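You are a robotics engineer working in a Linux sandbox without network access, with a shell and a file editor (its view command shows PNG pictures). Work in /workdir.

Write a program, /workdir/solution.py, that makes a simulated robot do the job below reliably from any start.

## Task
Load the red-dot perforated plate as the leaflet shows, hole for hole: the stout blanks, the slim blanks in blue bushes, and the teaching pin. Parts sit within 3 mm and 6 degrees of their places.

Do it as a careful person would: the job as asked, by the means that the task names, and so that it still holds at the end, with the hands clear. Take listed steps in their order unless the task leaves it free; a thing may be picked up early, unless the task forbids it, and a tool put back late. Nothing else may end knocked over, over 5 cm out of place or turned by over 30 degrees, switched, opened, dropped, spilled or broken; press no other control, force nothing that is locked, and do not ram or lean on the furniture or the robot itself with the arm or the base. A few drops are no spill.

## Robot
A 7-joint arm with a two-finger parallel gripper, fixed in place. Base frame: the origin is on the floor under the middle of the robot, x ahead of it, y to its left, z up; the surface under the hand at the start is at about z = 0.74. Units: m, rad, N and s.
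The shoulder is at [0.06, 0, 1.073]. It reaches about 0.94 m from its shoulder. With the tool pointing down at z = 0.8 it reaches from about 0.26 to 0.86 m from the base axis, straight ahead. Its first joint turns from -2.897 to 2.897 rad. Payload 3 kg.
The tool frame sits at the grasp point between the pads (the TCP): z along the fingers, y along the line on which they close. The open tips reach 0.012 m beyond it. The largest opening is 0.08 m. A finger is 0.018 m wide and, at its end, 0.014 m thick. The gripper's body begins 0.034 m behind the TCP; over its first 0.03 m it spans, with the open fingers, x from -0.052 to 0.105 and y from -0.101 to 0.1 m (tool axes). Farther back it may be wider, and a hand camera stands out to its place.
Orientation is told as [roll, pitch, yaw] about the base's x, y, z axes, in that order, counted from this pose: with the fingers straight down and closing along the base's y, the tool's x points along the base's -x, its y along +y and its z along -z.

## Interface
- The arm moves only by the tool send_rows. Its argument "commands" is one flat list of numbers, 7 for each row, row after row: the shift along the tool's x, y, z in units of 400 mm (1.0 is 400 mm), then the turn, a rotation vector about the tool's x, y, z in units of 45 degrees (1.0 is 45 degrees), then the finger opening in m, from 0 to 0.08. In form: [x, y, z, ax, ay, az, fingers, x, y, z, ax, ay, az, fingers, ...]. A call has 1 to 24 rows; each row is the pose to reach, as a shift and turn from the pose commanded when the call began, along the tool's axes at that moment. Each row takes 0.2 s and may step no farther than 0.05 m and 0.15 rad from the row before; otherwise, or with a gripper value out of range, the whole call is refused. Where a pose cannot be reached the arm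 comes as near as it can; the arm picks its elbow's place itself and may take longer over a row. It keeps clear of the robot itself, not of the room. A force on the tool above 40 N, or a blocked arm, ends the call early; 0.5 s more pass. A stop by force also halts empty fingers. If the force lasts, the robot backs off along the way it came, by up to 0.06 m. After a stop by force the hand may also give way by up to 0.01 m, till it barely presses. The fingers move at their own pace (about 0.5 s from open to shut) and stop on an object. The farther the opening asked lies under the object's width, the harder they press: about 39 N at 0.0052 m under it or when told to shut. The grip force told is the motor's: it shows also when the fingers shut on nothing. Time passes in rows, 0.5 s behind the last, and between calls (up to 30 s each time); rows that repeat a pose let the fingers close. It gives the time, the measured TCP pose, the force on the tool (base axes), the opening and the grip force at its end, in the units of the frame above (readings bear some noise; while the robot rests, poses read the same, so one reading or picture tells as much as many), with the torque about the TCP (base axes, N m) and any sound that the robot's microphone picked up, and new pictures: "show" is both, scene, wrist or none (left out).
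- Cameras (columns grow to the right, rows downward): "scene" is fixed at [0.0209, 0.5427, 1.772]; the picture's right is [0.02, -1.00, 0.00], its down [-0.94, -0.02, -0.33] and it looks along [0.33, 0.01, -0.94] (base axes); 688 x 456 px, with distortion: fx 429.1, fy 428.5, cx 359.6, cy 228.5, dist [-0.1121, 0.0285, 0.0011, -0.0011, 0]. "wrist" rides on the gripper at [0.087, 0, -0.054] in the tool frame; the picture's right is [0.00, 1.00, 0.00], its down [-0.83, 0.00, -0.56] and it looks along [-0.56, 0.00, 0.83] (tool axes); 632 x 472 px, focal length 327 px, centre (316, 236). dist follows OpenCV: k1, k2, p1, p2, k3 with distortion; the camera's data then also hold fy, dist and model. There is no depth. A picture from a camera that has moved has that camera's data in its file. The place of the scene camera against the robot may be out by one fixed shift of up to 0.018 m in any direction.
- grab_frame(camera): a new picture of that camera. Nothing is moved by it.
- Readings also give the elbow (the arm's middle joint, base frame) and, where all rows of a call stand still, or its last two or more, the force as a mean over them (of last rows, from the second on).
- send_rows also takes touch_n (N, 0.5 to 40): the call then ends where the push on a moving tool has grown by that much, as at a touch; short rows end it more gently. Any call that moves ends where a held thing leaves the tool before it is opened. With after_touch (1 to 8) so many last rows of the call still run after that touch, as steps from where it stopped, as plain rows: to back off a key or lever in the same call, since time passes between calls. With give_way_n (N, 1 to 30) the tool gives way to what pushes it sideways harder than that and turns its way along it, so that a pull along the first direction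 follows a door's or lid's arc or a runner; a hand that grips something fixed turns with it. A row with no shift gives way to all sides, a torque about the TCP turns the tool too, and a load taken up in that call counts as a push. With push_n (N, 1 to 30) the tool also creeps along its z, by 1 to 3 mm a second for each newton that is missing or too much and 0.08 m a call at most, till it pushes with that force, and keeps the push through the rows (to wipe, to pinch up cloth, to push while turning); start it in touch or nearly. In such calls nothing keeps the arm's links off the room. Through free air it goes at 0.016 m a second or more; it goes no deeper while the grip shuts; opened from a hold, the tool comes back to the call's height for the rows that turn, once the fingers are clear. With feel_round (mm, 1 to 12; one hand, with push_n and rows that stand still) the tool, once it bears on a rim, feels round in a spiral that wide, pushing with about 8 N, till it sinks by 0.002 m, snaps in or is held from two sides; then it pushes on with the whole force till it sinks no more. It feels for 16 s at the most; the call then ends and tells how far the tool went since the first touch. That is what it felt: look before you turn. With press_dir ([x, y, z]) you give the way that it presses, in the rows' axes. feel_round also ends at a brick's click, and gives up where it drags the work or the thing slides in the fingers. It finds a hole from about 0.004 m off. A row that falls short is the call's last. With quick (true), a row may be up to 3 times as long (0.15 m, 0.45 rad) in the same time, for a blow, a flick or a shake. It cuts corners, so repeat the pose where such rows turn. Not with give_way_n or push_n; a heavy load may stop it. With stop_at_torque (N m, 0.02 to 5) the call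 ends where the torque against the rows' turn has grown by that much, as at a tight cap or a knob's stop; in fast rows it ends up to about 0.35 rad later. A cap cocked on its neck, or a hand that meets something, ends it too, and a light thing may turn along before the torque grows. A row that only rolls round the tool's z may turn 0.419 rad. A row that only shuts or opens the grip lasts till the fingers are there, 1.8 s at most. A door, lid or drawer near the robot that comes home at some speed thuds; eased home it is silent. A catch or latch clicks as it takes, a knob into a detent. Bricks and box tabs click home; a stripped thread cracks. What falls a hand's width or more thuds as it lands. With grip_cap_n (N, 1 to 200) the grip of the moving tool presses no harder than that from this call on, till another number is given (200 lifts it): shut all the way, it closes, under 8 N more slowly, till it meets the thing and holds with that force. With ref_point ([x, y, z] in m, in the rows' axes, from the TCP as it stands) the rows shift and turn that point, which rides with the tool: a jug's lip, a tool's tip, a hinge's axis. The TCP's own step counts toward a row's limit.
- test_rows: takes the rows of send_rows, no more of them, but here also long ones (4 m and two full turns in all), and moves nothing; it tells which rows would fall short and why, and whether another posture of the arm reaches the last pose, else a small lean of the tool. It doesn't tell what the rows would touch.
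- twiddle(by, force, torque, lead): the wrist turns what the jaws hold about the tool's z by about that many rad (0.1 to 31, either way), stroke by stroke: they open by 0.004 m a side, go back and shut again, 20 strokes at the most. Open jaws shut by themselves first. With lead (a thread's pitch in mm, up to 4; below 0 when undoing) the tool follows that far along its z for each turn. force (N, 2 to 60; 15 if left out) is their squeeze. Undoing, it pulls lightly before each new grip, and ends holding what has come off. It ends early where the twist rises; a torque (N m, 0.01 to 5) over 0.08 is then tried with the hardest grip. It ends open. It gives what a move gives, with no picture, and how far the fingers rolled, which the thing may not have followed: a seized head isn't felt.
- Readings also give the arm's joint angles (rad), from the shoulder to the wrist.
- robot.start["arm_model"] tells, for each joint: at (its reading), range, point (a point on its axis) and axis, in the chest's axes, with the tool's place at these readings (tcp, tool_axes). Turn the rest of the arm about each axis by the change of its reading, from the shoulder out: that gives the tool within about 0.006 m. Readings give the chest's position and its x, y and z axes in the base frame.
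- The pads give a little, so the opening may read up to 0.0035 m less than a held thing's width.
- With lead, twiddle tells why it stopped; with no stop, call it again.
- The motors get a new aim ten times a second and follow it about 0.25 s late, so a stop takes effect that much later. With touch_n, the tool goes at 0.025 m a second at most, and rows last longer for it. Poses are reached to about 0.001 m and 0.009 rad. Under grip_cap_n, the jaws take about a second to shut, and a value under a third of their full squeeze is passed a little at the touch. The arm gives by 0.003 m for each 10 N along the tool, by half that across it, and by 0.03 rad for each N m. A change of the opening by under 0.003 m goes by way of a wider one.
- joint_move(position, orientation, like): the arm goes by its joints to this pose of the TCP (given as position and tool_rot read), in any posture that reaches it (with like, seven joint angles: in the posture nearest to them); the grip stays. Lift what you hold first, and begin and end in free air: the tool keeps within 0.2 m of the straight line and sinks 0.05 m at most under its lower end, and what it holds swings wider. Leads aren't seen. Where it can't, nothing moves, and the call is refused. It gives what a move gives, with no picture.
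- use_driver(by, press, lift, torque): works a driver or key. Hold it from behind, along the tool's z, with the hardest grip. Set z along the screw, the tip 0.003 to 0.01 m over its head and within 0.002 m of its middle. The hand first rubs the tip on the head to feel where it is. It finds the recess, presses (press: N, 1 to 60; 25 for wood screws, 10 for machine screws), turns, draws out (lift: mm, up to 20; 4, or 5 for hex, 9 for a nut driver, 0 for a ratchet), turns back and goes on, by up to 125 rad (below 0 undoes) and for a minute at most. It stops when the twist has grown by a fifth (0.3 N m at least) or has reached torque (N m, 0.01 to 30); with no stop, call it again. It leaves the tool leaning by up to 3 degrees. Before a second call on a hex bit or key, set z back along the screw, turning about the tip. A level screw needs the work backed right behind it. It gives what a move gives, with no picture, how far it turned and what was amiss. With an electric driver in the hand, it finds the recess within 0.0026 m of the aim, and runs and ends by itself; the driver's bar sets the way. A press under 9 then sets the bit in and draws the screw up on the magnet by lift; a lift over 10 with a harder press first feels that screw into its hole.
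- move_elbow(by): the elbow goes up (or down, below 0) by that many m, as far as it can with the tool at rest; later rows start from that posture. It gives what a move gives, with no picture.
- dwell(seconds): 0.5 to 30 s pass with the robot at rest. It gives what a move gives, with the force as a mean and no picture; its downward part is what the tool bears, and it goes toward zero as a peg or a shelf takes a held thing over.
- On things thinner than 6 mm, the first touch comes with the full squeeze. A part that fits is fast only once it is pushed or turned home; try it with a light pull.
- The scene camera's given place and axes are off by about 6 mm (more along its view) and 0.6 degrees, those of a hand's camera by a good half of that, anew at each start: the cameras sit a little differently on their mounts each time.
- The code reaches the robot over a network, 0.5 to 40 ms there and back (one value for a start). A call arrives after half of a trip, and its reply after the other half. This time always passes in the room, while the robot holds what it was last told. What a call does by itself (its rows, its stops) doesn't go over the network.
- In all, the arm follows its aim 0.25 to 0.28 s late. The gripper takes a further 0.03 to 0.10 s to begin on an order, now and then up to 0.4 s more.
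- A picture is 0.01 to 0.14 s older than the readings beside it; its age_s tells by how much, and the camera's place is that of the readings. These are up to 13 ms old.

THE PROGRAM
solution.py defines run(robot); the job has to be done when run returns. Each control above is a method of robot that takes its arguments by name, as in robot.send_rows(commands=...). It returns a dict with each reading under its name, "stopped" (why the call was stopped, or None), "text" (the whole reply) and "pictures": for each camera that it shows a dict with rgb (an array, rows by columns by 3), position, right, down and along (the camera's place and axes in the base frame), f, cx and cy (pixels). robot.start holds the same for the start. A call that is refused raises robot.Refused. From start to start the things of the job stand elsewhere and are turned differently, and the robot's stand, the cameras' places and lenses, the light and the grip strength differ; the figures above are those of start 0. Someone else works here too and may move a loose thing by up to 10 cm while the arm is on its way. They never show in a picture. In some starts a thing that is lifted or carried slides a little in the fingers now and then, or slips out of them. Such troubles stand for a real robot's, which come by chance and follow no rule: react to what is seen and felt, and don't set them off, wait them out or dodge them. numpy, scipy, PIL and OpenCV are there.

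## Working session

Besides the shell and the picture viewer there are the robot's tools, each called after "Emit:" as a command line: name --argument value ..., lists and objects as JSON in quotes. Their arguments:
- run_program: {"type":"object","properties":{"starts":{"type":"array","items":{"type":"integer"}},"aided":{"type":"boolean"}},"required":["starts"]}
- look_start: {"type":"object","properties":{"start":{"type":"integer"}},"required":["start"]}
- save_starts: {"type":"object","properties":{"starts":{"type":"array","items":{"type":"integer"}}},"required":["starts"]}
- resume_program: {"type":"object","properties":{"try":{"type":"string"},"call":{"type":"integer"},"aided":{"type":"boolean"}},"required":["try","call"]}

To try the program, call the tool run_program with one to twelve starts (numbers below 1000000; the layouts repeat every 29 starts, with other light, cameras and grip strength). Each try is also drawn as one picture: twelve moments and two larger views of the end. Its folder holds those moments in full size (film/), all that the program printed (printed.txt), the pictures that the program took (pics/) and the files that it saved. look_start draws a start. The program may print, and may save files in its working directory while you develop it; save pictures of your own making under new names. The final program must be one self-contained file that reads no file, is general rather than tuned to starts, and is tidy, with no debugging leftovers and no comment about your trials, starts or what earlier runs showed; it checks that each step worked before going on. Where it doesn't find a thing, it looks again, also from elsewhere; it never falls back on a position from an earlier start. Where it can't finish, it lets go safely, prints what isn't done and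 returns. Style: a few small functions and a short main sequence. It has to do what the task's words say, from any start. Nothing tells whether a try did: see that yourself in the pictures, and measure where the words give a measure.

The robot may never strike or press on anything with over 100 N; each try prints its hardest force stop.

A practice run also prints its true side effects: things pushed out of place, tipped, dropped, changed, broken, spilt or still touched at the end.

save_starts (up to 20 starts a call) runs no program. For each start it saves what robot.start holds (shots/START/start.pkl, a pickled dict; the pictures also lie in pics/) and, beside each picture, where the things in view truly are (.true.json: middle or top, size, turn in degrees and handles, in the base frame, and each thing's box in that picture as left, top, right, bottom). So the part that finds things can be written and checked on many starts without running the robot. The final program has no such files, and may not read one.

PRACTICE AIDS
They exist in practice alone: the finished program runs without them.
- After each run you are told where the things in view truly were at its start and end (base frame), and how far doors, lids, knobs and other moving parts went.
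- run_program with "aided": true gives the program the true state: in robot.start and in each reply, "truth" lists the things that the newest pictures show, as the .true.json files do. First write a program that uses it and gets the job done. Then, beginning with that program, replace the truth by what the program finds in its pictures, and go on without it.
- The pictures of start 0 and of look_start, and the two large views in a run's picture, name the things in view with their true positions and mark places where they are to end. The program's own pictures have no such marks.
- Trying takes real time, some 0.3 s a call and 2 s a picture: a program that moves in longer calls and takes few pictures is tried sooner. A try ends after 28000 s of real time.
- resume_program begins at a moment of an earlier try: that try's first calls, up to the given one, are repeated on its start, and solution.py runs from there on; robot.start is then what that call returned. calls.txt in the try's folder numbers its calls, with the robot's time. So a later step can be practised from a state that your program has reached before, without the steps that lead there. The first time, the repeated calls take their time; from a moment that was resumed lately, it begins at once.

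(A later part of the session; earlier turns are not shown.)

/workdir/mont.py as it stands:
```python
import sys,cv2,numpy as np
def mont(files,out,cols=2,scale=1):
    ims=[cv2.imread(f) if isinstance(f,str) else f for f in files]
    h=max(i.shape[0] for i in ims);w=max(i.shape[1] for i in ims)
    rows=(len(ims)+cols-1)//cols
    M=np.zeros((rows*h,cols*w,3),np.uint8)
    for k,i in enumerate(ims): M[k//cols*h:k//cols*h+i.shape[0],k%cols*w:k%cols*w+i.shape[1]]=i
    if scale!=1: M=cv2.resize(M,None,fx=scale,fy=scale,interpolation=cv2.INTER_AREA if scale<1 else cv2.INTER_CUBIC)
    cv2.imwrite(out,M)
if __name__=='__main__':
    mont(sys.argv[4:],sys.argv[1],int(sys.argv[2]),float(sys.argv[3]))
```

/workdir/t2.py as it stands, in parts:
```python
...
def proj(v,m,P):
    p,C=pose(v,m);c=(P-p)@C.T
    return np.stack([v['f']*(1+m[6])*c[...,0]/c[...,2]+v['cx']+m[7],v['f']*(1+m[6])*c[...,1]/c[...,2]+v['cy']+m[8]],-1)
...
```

View /workdir/tmp/a.png

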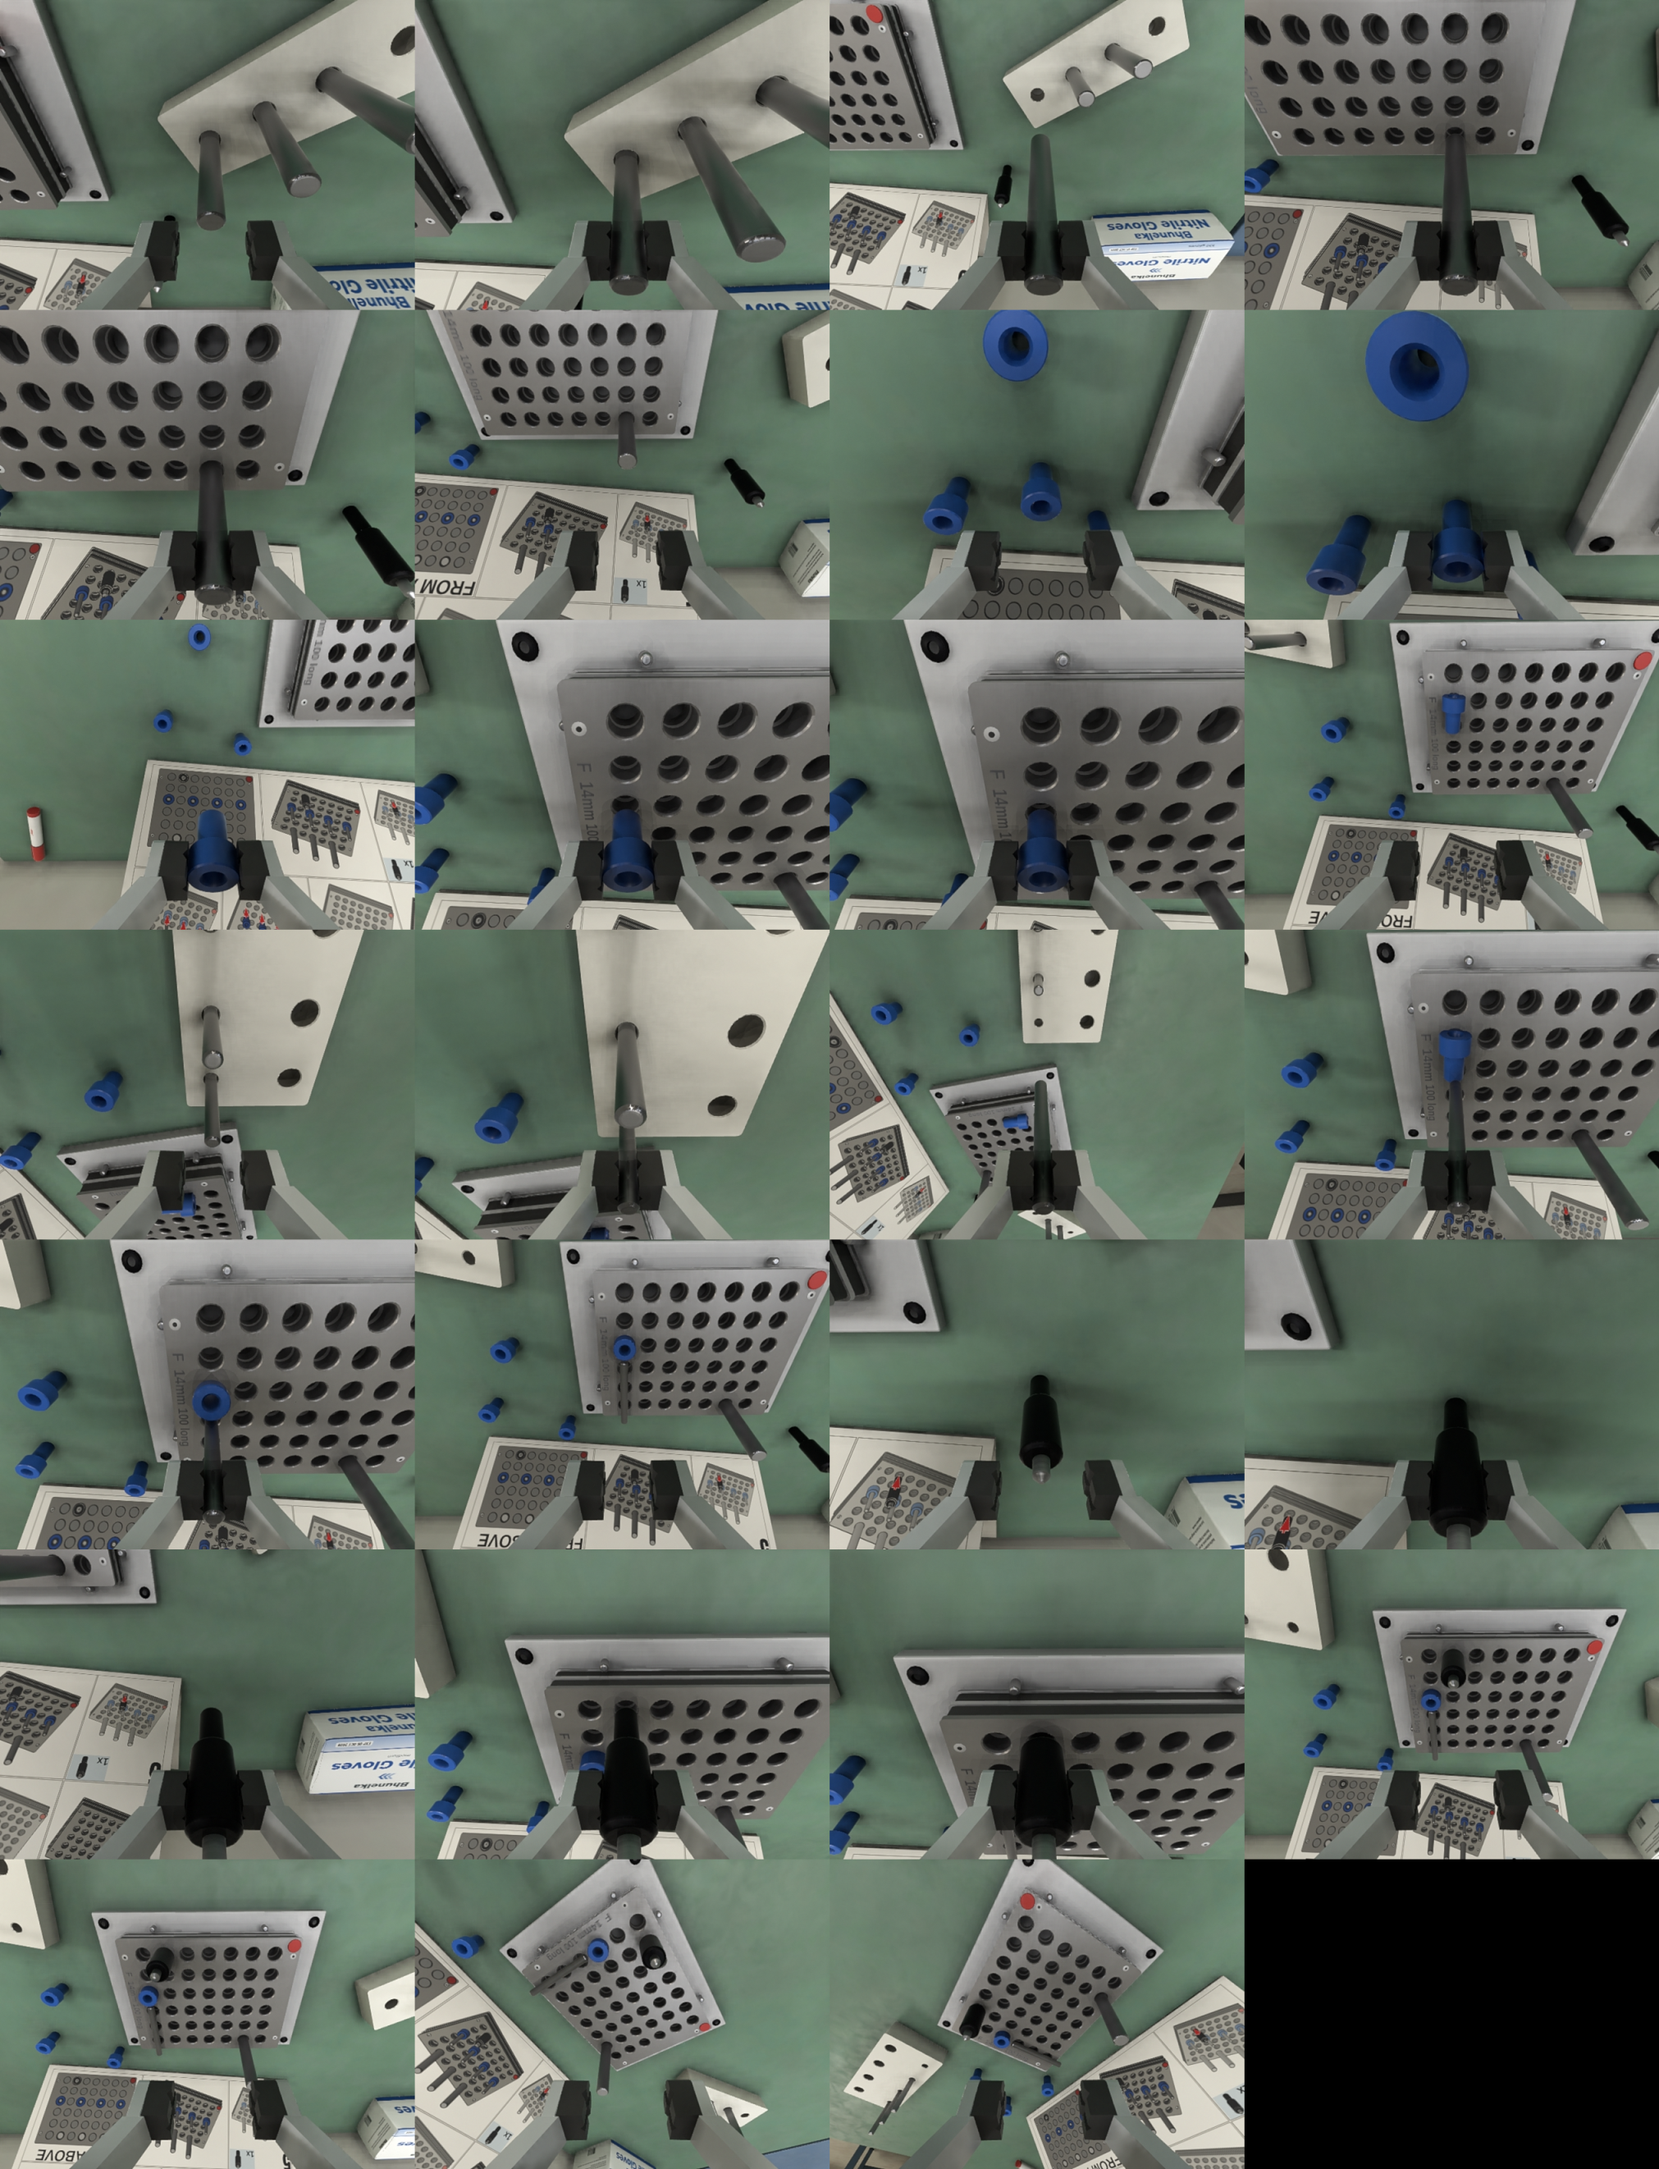

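View /workdir/tmp/b.png

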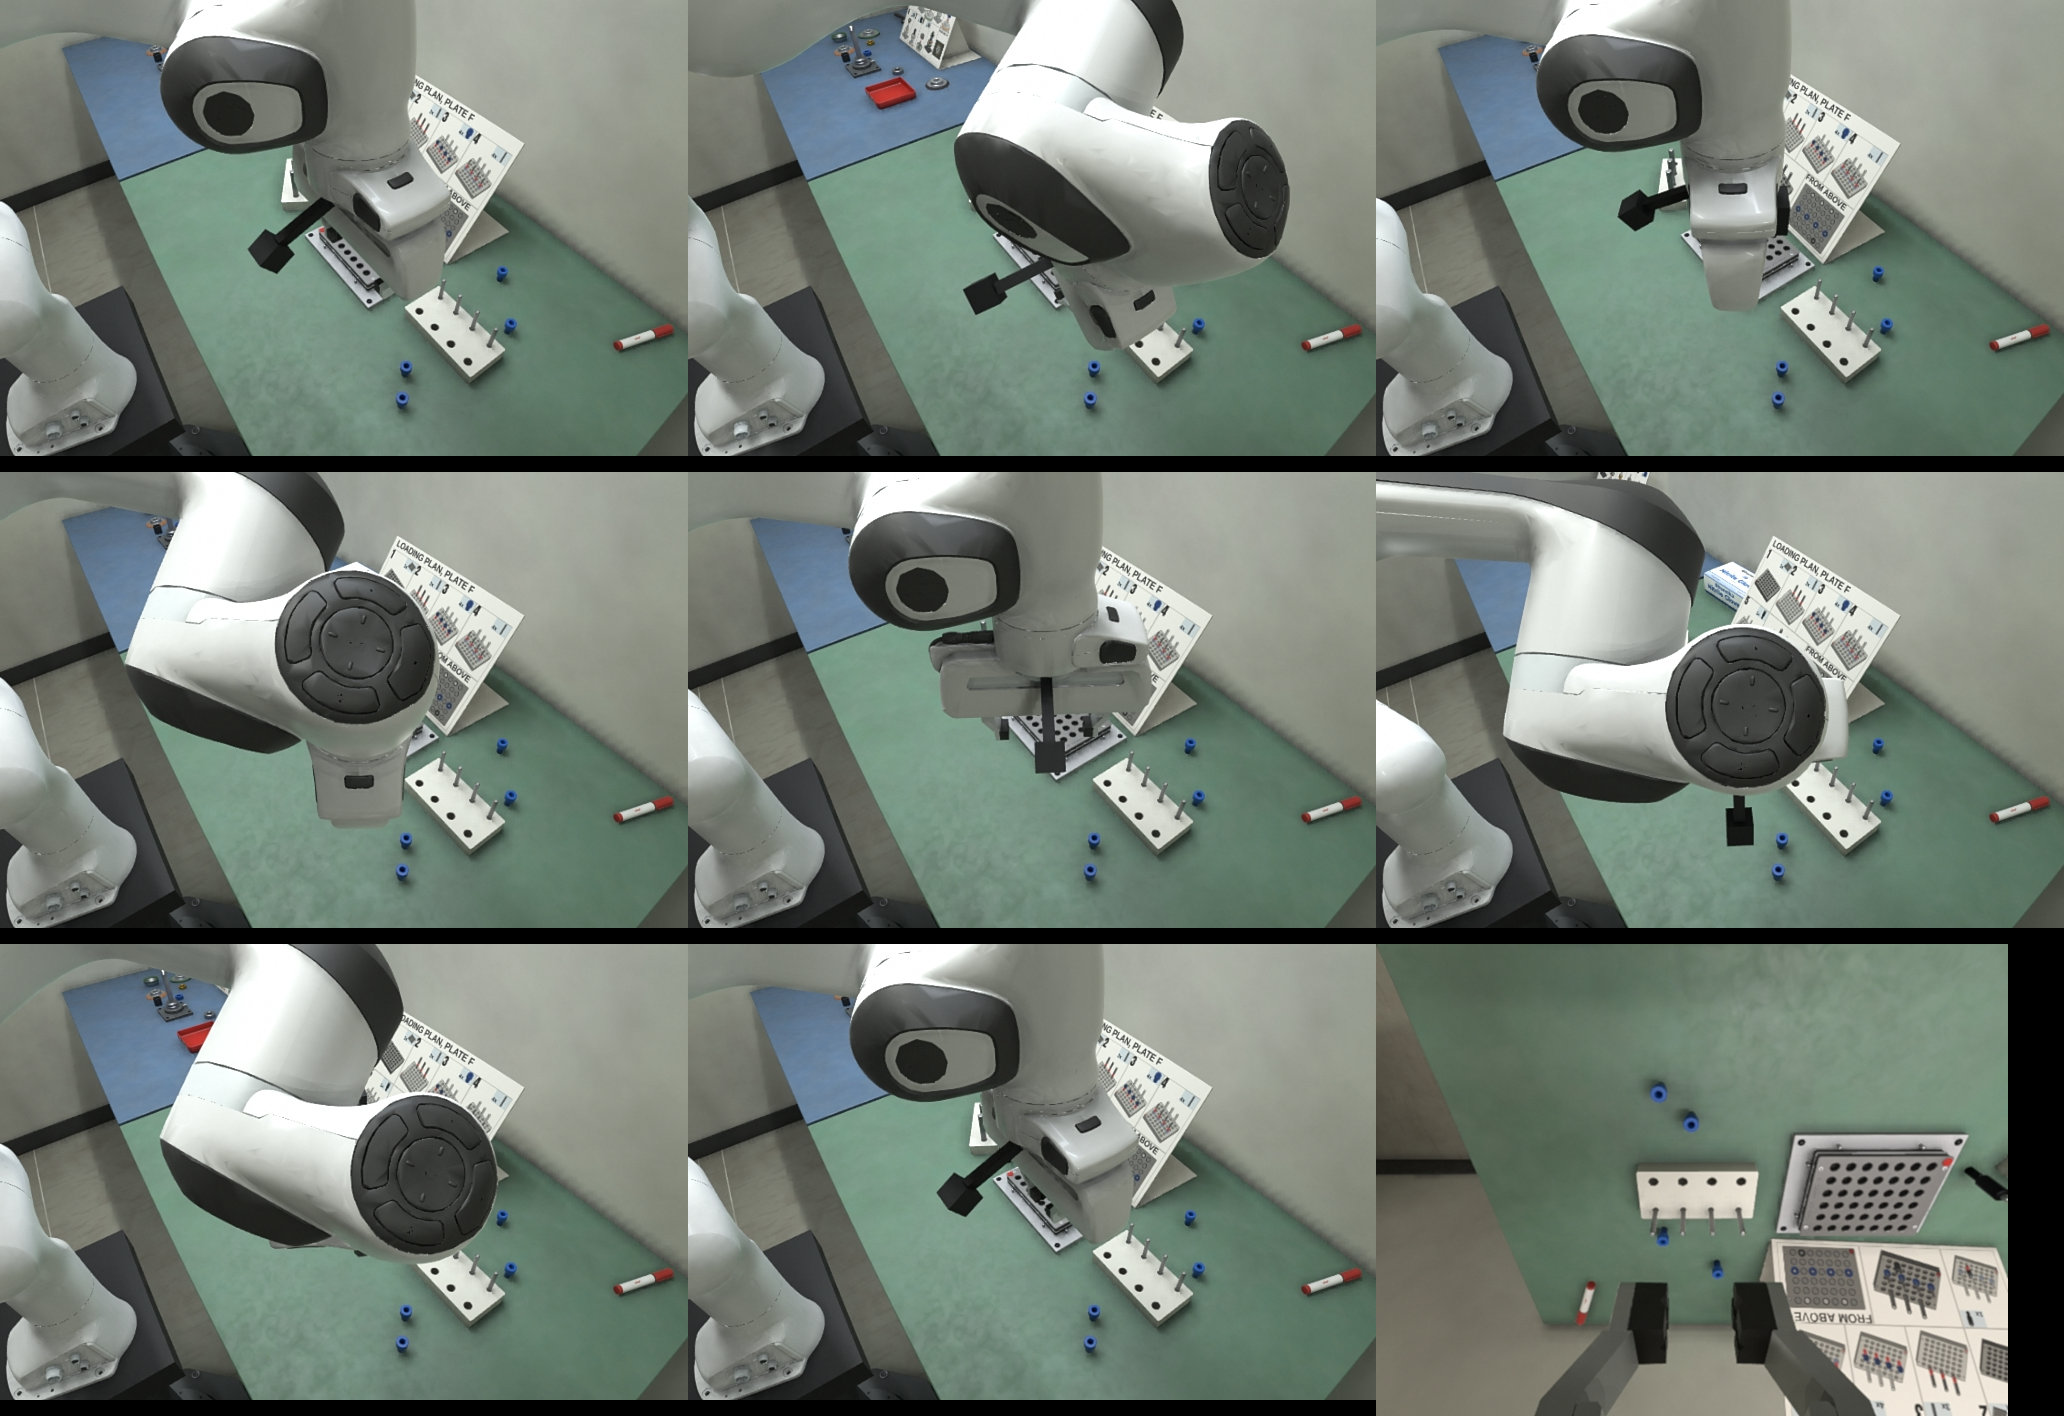

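```bash
cd /workdir; cat > t4.py <<'E'
exec(open('t2.py').read().split('for free in')[0])
np.set_printoptions(precision=5,suppress=True,linewidth=200)
x=np.array([-0.00194,0.00197,0.00822,0.00235,0.00151,-0.00249,0,0,0,0.65562,-0.06502,0.77925,-1.56758,0.02304,0.02341])
L4=pickle.load(open('runs/004_start4/log.pkl','rb'))
V4=[r['pictures']['wrist'] for l,r in L4 if 'wrist' in r['pictures']]
L6=pickle.load(open('runs/006_start4/log.pkl','rb'))
V6=[r['pictures']['wrist'] for l,r in L6 if 'wrist' in r['pictures']]
W=[V4[0],V4[5],V4[6],V4[8],V6[8],V6[7],V6[2],V6[20]]
def frame(q):
    yaw,el,d=q
    u=np.array([np.cos(yaw),np.sin(yaw),0]);h=np.array([-u[1],u[0],0]);w=h*np.cos(el)+[0,0,np.sin(el)]
    return np.array([0.917,-0.14,0.74])-h*d,u,w
def rect(v,q,res=0.0005):
    o,u,w=frame(q);A,B=np.meshgrid(np.arange(-.23,.23,res),np.arange(.32,-.02,-res))
    uv=proj(v,x,o+A[...,None]*u+B[...,None]*w).astype('f4')
    return cv2.remap(v['rgb'][...,::-1].copy(),uv[...,0],uv[...,1],cv2.INTER_LINEAR)
from scipy.optimize import minimize
def cost(q):
    I=[cv2.GaussianBlur(rect(v,q,0.001).astype('f4').mean(2),(0,0),1) for v in W]
    H=[i-cv2.GaussianBlur(i,(0,0),4) for i in I]
    return -sum((a[170:315,30:430].clip(-20,20)*b[170:315,30:430].clip(-20,20)).mean() for k,a in enumerate(H) for b in H[:k])
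best=min((minimize(cost,[np.radians(-96),np.radians(e),0.093],method='Nelder-Mead',options=dict(initial_simplex=np.array([np.radians(-96),np.radians(e),0.093])+np.r_[np.zeros((1,3)),np.diag([.01,.03,.004])],maxfev=120)) for e in (60,64)),key=lambda r:r.fun)
q=best.x;print(np.degrees(q[:2]),q[2],best.fun,frame(q))
mont([rect(v,q) for v in (V4[5],V4[6],V6[8],V4[0])],'tmp/a.png',2)
E
python3 t4.py
```

```text
[-96.16068  58.7831 ] 0.10111703017523385 -1269.3233642578125 (array([ 0.81647, -0.12915,  0.74   ]), array([-0.10732, -0.99422,  0.     ]), array([ 0.51529, -0.05562,  0.85521]))
```

View /workdir/tmp/a.png

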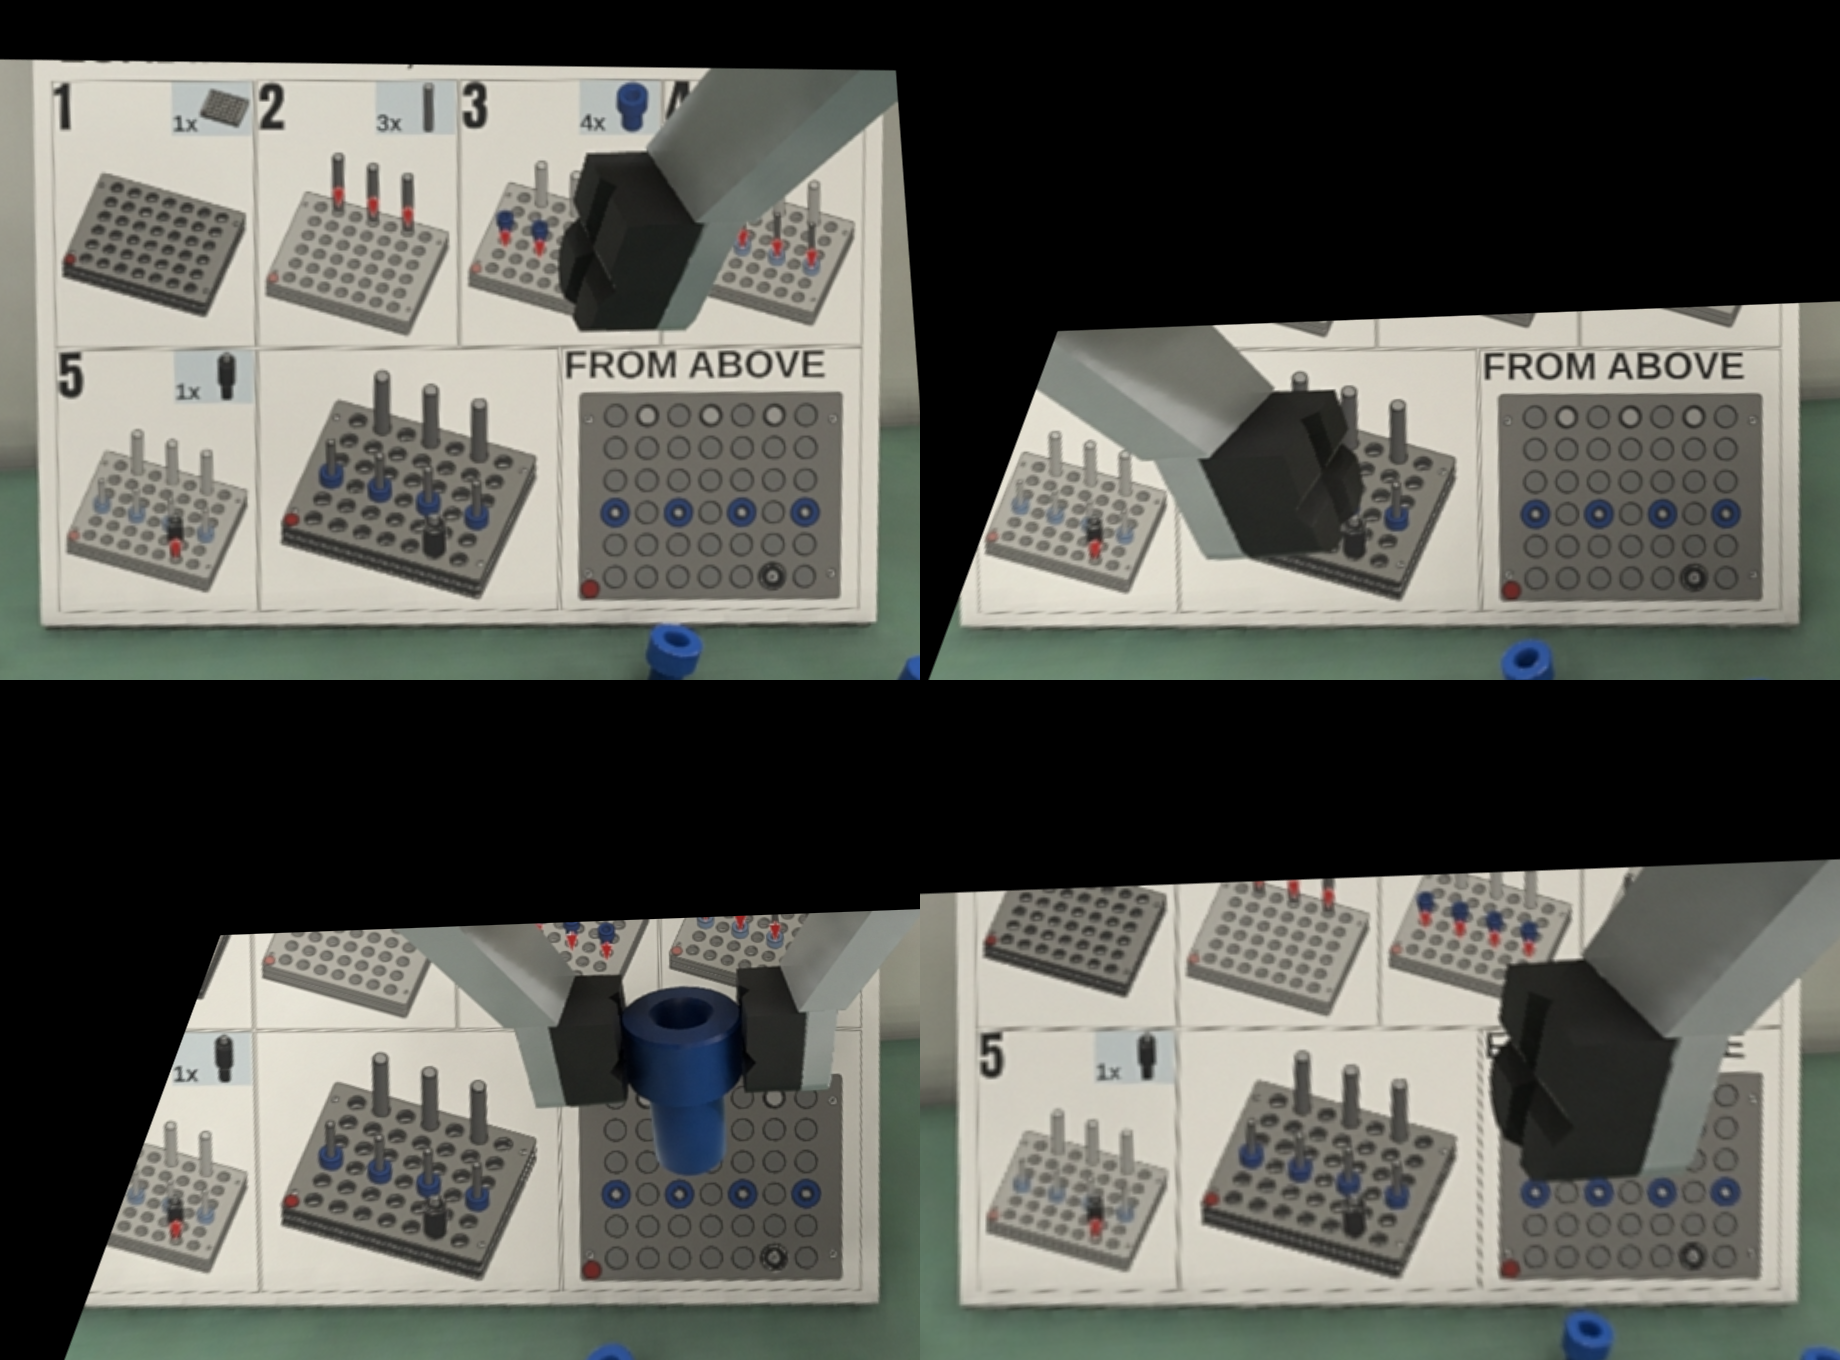

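```bash
cd /workdir; cat > base.py <<'E'
import cv2
import numpy as np
from scipy.optimize import least_squares
from scipy.spatial.transform import Rotation

UP = np.array([0.0, 0.0, 1.0])
TOOL_DOWN = np.diag([-1.0, 1.0, -1.0])
SHOULDER = np.array([0.06, 0.0, 1.073])
CAMERA_AT = np.array([0.087, 0.0, -0.054])
CAMERA_ALONG = np.array([-0.563, 0.0, 0.8265])
NOMINAL_BENCH = 0.74
PLATE_TOP = 0.040
RIM = 0.0393
HOLES = np.array([[(c - 3) * 0.023, (r - 2.5) * 0.0234, 0.0] for r in range(6) for c in range(7)])
RED_DOT = np.array([-0.087, -0.0673, 0.0])

def rot_z(a):
    return Rotation.from_rotvec(np.multiply.outer(a, UP)).as_matrix()

def tool_axes(yaw, pitch):
    return Rotation.from_euler('yz', np.stack(np.broadcast_arrays(pitch, yaw), -1)).as_matrix() @ TOOL_DOWN

def unit(v):
    return v / (np.linalg.norm(v, axis=-1, keepdims=True) + 1e-12)

def azimuth(p):
    return np.arctan2(p[..., 1] - SHOULDER[1], p[..., 0] - SHOULDER[0])

def polar(az, radius, z):
    return np.array([SHOULDER[0] + radius * np.cos(az), SHOULDER[1] + radius * np.sin(az), z])

def circle(n):
    a = np.arange(n) * 2 * np.pi / n
    return np.c_[np.cos(a), np.sin(a), np.zeros(n)]

def box_corners(lo, hi):
    return np.array([[x, y, z] for x in (lo[0], hi[0]) for y in (lo[1], hi[1]) for z in (lo[2], hi[2])])

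def finger_boxes(opening):
    h = opening / 2
    one = [((-0.009, h, -0.008), (0.009, h + 0.015, 0.012)),
           ((-0.010, h + 0.002, -0.021), (0.010, h + 0.021, -0.008)),
           ((-0.011, h + 0.002, -0.036), (0.011, h + 0.027, -0.021))]
    return one + [((lo[0], -hi[1], lo[2]), (hi[0], -lo[1], hi[2])) for lo, hi in one]

class View:
    def __init__(self, picture, tcp, axes, opening, mount):
        self.rgb = picture['rgb'].astype(np.float32)
        self.f, self.centre = picture['f'], np.array([picture['cx'], picture['cy']])
        self.told_at = np.array(picture['position'])
        self.told_axes = Rotation.from_matrix([picture[k] for k in ('right', 'down', 'along')]).as_matrix()
        self.tcp, self.tool = tcp, axes
        self.remount(mount)
        fingers = np.zeros(self.rgb.shape[:2], np.uint8)
        for lo, hi in finger_boxes(opening):
            uv = self.project(tcp + box_corners(lo, hi) @ axes.T)
            cv2.fillConvexPoly(fingers, cv2.convexHull(uv.astype(np.int32)), 1)
        self.clear = 1 - cv2.dilate(fingers, np.ones((9, 9))).astype(np.float32)

    def remount(self, mount):
        self.at = self.told_at + mount[:3] @ self.told_axes
        self.axes = Rotation.from_rotvec(mount[3:]).as_matrix() @ self.told_axes

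    def project(self, points):
        c = (points - self.at) @ self.axes.T
        return self.f * c[..., :2] / np.maximum(c[..., 2:], 0.005) + self.centre

    def on_level(self, uv, z):
        ray = np.append((np.asarray(uv) - self.centre) / self.f, 1) @ self.axes
        return self.at + ray * (z - self.at[2]) / min(ray[2], -1e-3)

def sample(image, uv):
    flat = uv.reshape(-1, 2).astype(np.float32)
    n = len(flat)
    grid = np.pad(flat, ((0, -n % 1024), (0, 0))).reshape(-1, 1024, 2)
    out = cv2.remap(image, grid, None, cv2.INTER_LINEAR, borderMode=cv2.BORDER_CONSTANT)
    return out.reshape((-1,) + image.shape[2:])[:n].reshape(uv.shape[:-1] + image.shape[2:])

def red_spots(view):
    r, g, b = cv2.split(view.rgb)
    _, _, stats, centres = cv2.connectedComponentsWithStats(((r - np.maximum(g, b)) > 0.25 * r + 6).astype(np.uint8))
    return [c for c, s in zip(centres[1:], stats[1:]) if 8 <= s[4] <= 2500]

def find_plate(view):
    gray = view.rgb.mean(2)
    between = np.array([[0.0115, 0, 0], [-0.0115, 0, 0], [0, 0.0117, 0], [0, -0.0117, 0]])
    points = HOLES[:, None] + np.r_[np.zeros((1, 3)), between] - RED_DOT
    yaws = np.radians(np.arange(0, 360, 1.0))
    best = (0, None, None)
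    for spot in red_spots(view):
        dot = view.on_level(spot, NOMINAL_BENCH + PLATE_TOP)
        uv = view.project(dot + np.einsum('aij,hkj->ahki', rot_z(yaws), points))
        g, seen = sample(gray, uv), sample(view.clear, uv).min(2) > 0.99
        web = g[..., 1:].min(2)
        score = (seen * (web > 1.3 * g[..., 0] + 3)).mean(1) + (seen * (web - g[..., 0]) / (web + g[..., 0] + 5)).mean(1)
        k = score.argmax()
        if score[k] > best[0]:
            best = (score[k], dot - rot_z(yaws[k]) @ RED_DOT, yaws[k])
    return best

def hole_centres(view, holes, reach):
    spokes, radii = circle(32), 0.0075 + np.linspace(-reach, reach, 41)
    uv = view.project(holes[:, None, None] + spokes[:, None] * radii[:, None])
    light = sample(cv2.GaussianBlur(view.rgb.mean(2), (0, 0), 0.6), uv)
    rise = np.diff(np.minimum(light, np.median(light[..., -1], axis=1)[:, None, None]), axis=2).clip(0)
    mid = (radii[1:] + radii[:-1]) / 2
    weight = rise ** 2 * (abs(mid - mid[rise.argmax(2)][..., None]) <= 0.0007) + 1e-9
    edge = (weight * mid).sum(2) / weight.sum(2)
    basis = np.c_[spokes[:, :2], np.ones(32)]
    found = {}
    for h in np.flatnonzero(sample(view.clear, uv).min((1, 2)) > 0.99):
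        w = np.ones(32)
        for _ in range(6):
            x = np.linalg.lstsq(basis * w[:, None], edge[h] * w, rcond=None)[0]
            miss = basis @ x - edge[h]
            w = 1 / np.hypot(1, miss / 0.0002)
        if np.mean(abs(miss) < 0.0006) > 0.75 and abs(x[2] - 0.0075) < 0.0009:
            found[h] = view.project(holes[h] + [x[0], x[1], 0])
    return found

def calibrate(views):
    guesses = [find_plate(v) for v in views]
    good = [(v, g) for v, g in zip(views, guesses) if g[0] > 0.8]
    _, at, yaw = max(guesses, key=lambda g: g[0])
    x = np.r_[np.zeros(6), at, yaw]
    place = lambda at, yaw: at + HOLES @ rot_z(yaw).T
    expected = [place(*g[1:]) for _, g in good]
    for reach in (0.004, 0.0025, 0.002):
        seen = [(v, hole_centres(v, holes, reach)) for (v, _), holes in zip(good, expected)]
        def misses(x):
            holes, out = place(x[6:9], x[9]), [x[:3] / 0.01, x[3:6] / 0.02]
            for v, found in seen:
                v.remount(x[:6])
                out += [(v.project(holes[list(found)]) - list(found.values())).ravel()] if found else []
            return np.concatenate(out)
        fit = least_squares(misses, x, loss='soft_l1', f_scale=0.3, x_scale=0.001)
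        x = fit.x
        misses(x)
        expected = [place(x[6:9], x[9])] * len(good)
    return x, np.sqrt(np.mean(fit.fun ** 2)), [len(f) for _, f in seen], [round(g[0],2) for g in guesses]

class Arm:
    def __init__(self, robot):
        self.robot, self.reading = robot, robot.start
        self.opening, self.yaw = 0.08, robot.start['tool_rot'][2]
        self.mount = np.zeros(6)

    @property
    def tcp(self):
        return np.array(self.reading['position'])

    @property
    def axes(self):
        return Rotation.from_euler('xyz', self.reading['tool_rot']).as_matrix() @ TOOL_DOWN

    def pose(self):
        """x, y, z, yaw, pitch, with the yaw counted on from the one last asked for."""
        a = self.axes
        yaw = np.arctan2(-a[0, 1], a[1, 1])
        return np.r_[self.tcp, self.yaw + (yaw - self.yaw + np.pi) % (2 * np.pi) - np.pi, np.arctan2(a[2, 0], -a[2, 2])]

    def rows(self, poses):
        a, p = self.axes, self.tcp
        turns = Rotation.from_matrix(a.T @ tool_axes(poses[:, 3], poses[:, 4])).as_rotvec()
        return np.c_[(poses[:, :3] - p) @ a / 0.4, turns / (np.pi / 4), np.full(len(poses), self.opening)]

    def move(self, goal, step=0.04, **options):
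        while True:
            way = goal - self.pose()
            n = int(max(1, np.ceil(np.linalg.norm(way[:3]) / step), np.ceil(np.linalg.norm(way[3:]) / 0.13)))
            poses = self.pose() + way * np.arange(1, min(n, 22) + 1)[:, None] / n
            self.reading = self.robot.send_rows(commands=self.rows(poses).ravel().tolist(), **options)
            self.yaw = poses[-1, 3]
            if n <= 22 or self.reading['stopped']:
                return not self.reading['stopped']

    def look(self):
        picture = self.robot.grab_frame(camera='wrist')['pictures']['wrist']
        return View(picture, self.tcp, self.axes, self.reading['opening'], self.mount)

def wrist_joints(poses):
    z = tool_axes(poses[:, 3], poses[:, 4])[:, :, 2]
    knuckle = poses[:, :3] - 0.207 * z
    elbow = SHOULDER + 0.25 * UP
    for _ in range(3):
        back = elbow - knuckle
        wrist = knuckle + 0.088 * unit(back - z * (back * z).sum(1, keepdims=True))
        span = np.linalg.norm(wrist - SHOULDER, axis=1, keepdims=True)
        along = (wrist - SHOULDER) / span
        foot = np.minimum((0.3266 ** 2 - 0.3928 ** 2 + span ** 2) / (2 * span), 0.3266)
        elbow = SHOULDER + along * foot + unit(UP - along * along[:, 2:]) * np.sqrt(0.3266 ** 2 - foot ** 2)
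    return knuckle, wrist, elbow, span[:, 0]

def view_pose(point, distance, yaw, pitch):
    return np.r_[point - tool_axes(yaw, pitch) @ (CAMERA_AT + distance * CAMERA_ALONG), yaw, pitch]
E
cat > solution.py <<'E'
import sys,pickle; sys.path.insert(0,'/workdir')
from base import *
np.set_printoptions(precision=4,suppress=True,linewidth=200)
def run(robot):
    arm=Arm(robot); log=[]
    def look(tag):
        r=robot.grab_frame(camera='wrist'); p=r['pictures']['wrist']
        log.append(dict(tag=tag,pic=p,tcp=arm.tcp,axes=arm.axes,opening=arm.reading['opening'],truth=r.get('truth'),joints=arm.reading['joint angles'],elbow=arm.reading['elbow'],pose=arm.pose()))
        return View(p,arm.tcp,arm.axes,arm.reading['opening'],arm.mount)
    def go(p):
        p=p.copy()
        while wrist_joints(p[None])[3][0]>0.69: p[:3]-=0.01*unit(p[:3]-SHOULDER)*[1,1,0]
        arm.move(p); 
        if np.abs(arm.pose()-p).max()>0.01: print('short',p,arm.pose(),arm.reading['stopped'])
    a0=azimuth(arm.tcp)/2
    for d in (0,.6,-.6,1.2,-1.2):
        go(np.r_[polar(a0+d,0.47,1.1),a0+d,0.1]); s,at,yaw=find_plate(look('search'))
        print('search',d,s)
        if s>0.8: break
    az=azimuth(at); views=[]
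    for y,p in [(0,0.3),(-1.5,0.45),(-1.5,0.0),(0,-0.1),(1.5,0.0),(1.5,0.5),(2.6,0.3)]:
        go(view_pose(at,0.25,az+y,p)); views.append(look('calib'))
    x,*r=calibrate(views); arm.mount=x[:6]
    for d in (0.6,0.3,0,-0.3,-0.6):
        go(np.r_[polar(az+d,0.56,1.05),az+d,0.2]); look('survey')
    T={}
    for l in log:
        for t in l['truth']: T[t['name'],tuple(t['centre'])]=t
    done=set()
    for t in T.values():
        k=t['name'].split()[0]
        if k in('stout','slim','reducing','teaching') and (k not in done or t['tilt']):
            done.add(k); c=np.array(t['centre'])
            for y in (-0.7,0.7):
                go(view_pose(c,0.27,azimuth(c)+y,0.1)); look('local '+k)
    print(robot.test_rows(commands=[0,0,0,0,0,1,0.08,-1,0,0,0,0,1,0.08,0,0,0,0,0,5,0.08]))
    pickle.dump(dict(log=log,truth=list(T.values()),x=x),open('log.pkl','wb'))
    print(x,r)
E
```

```text
(no output)
```

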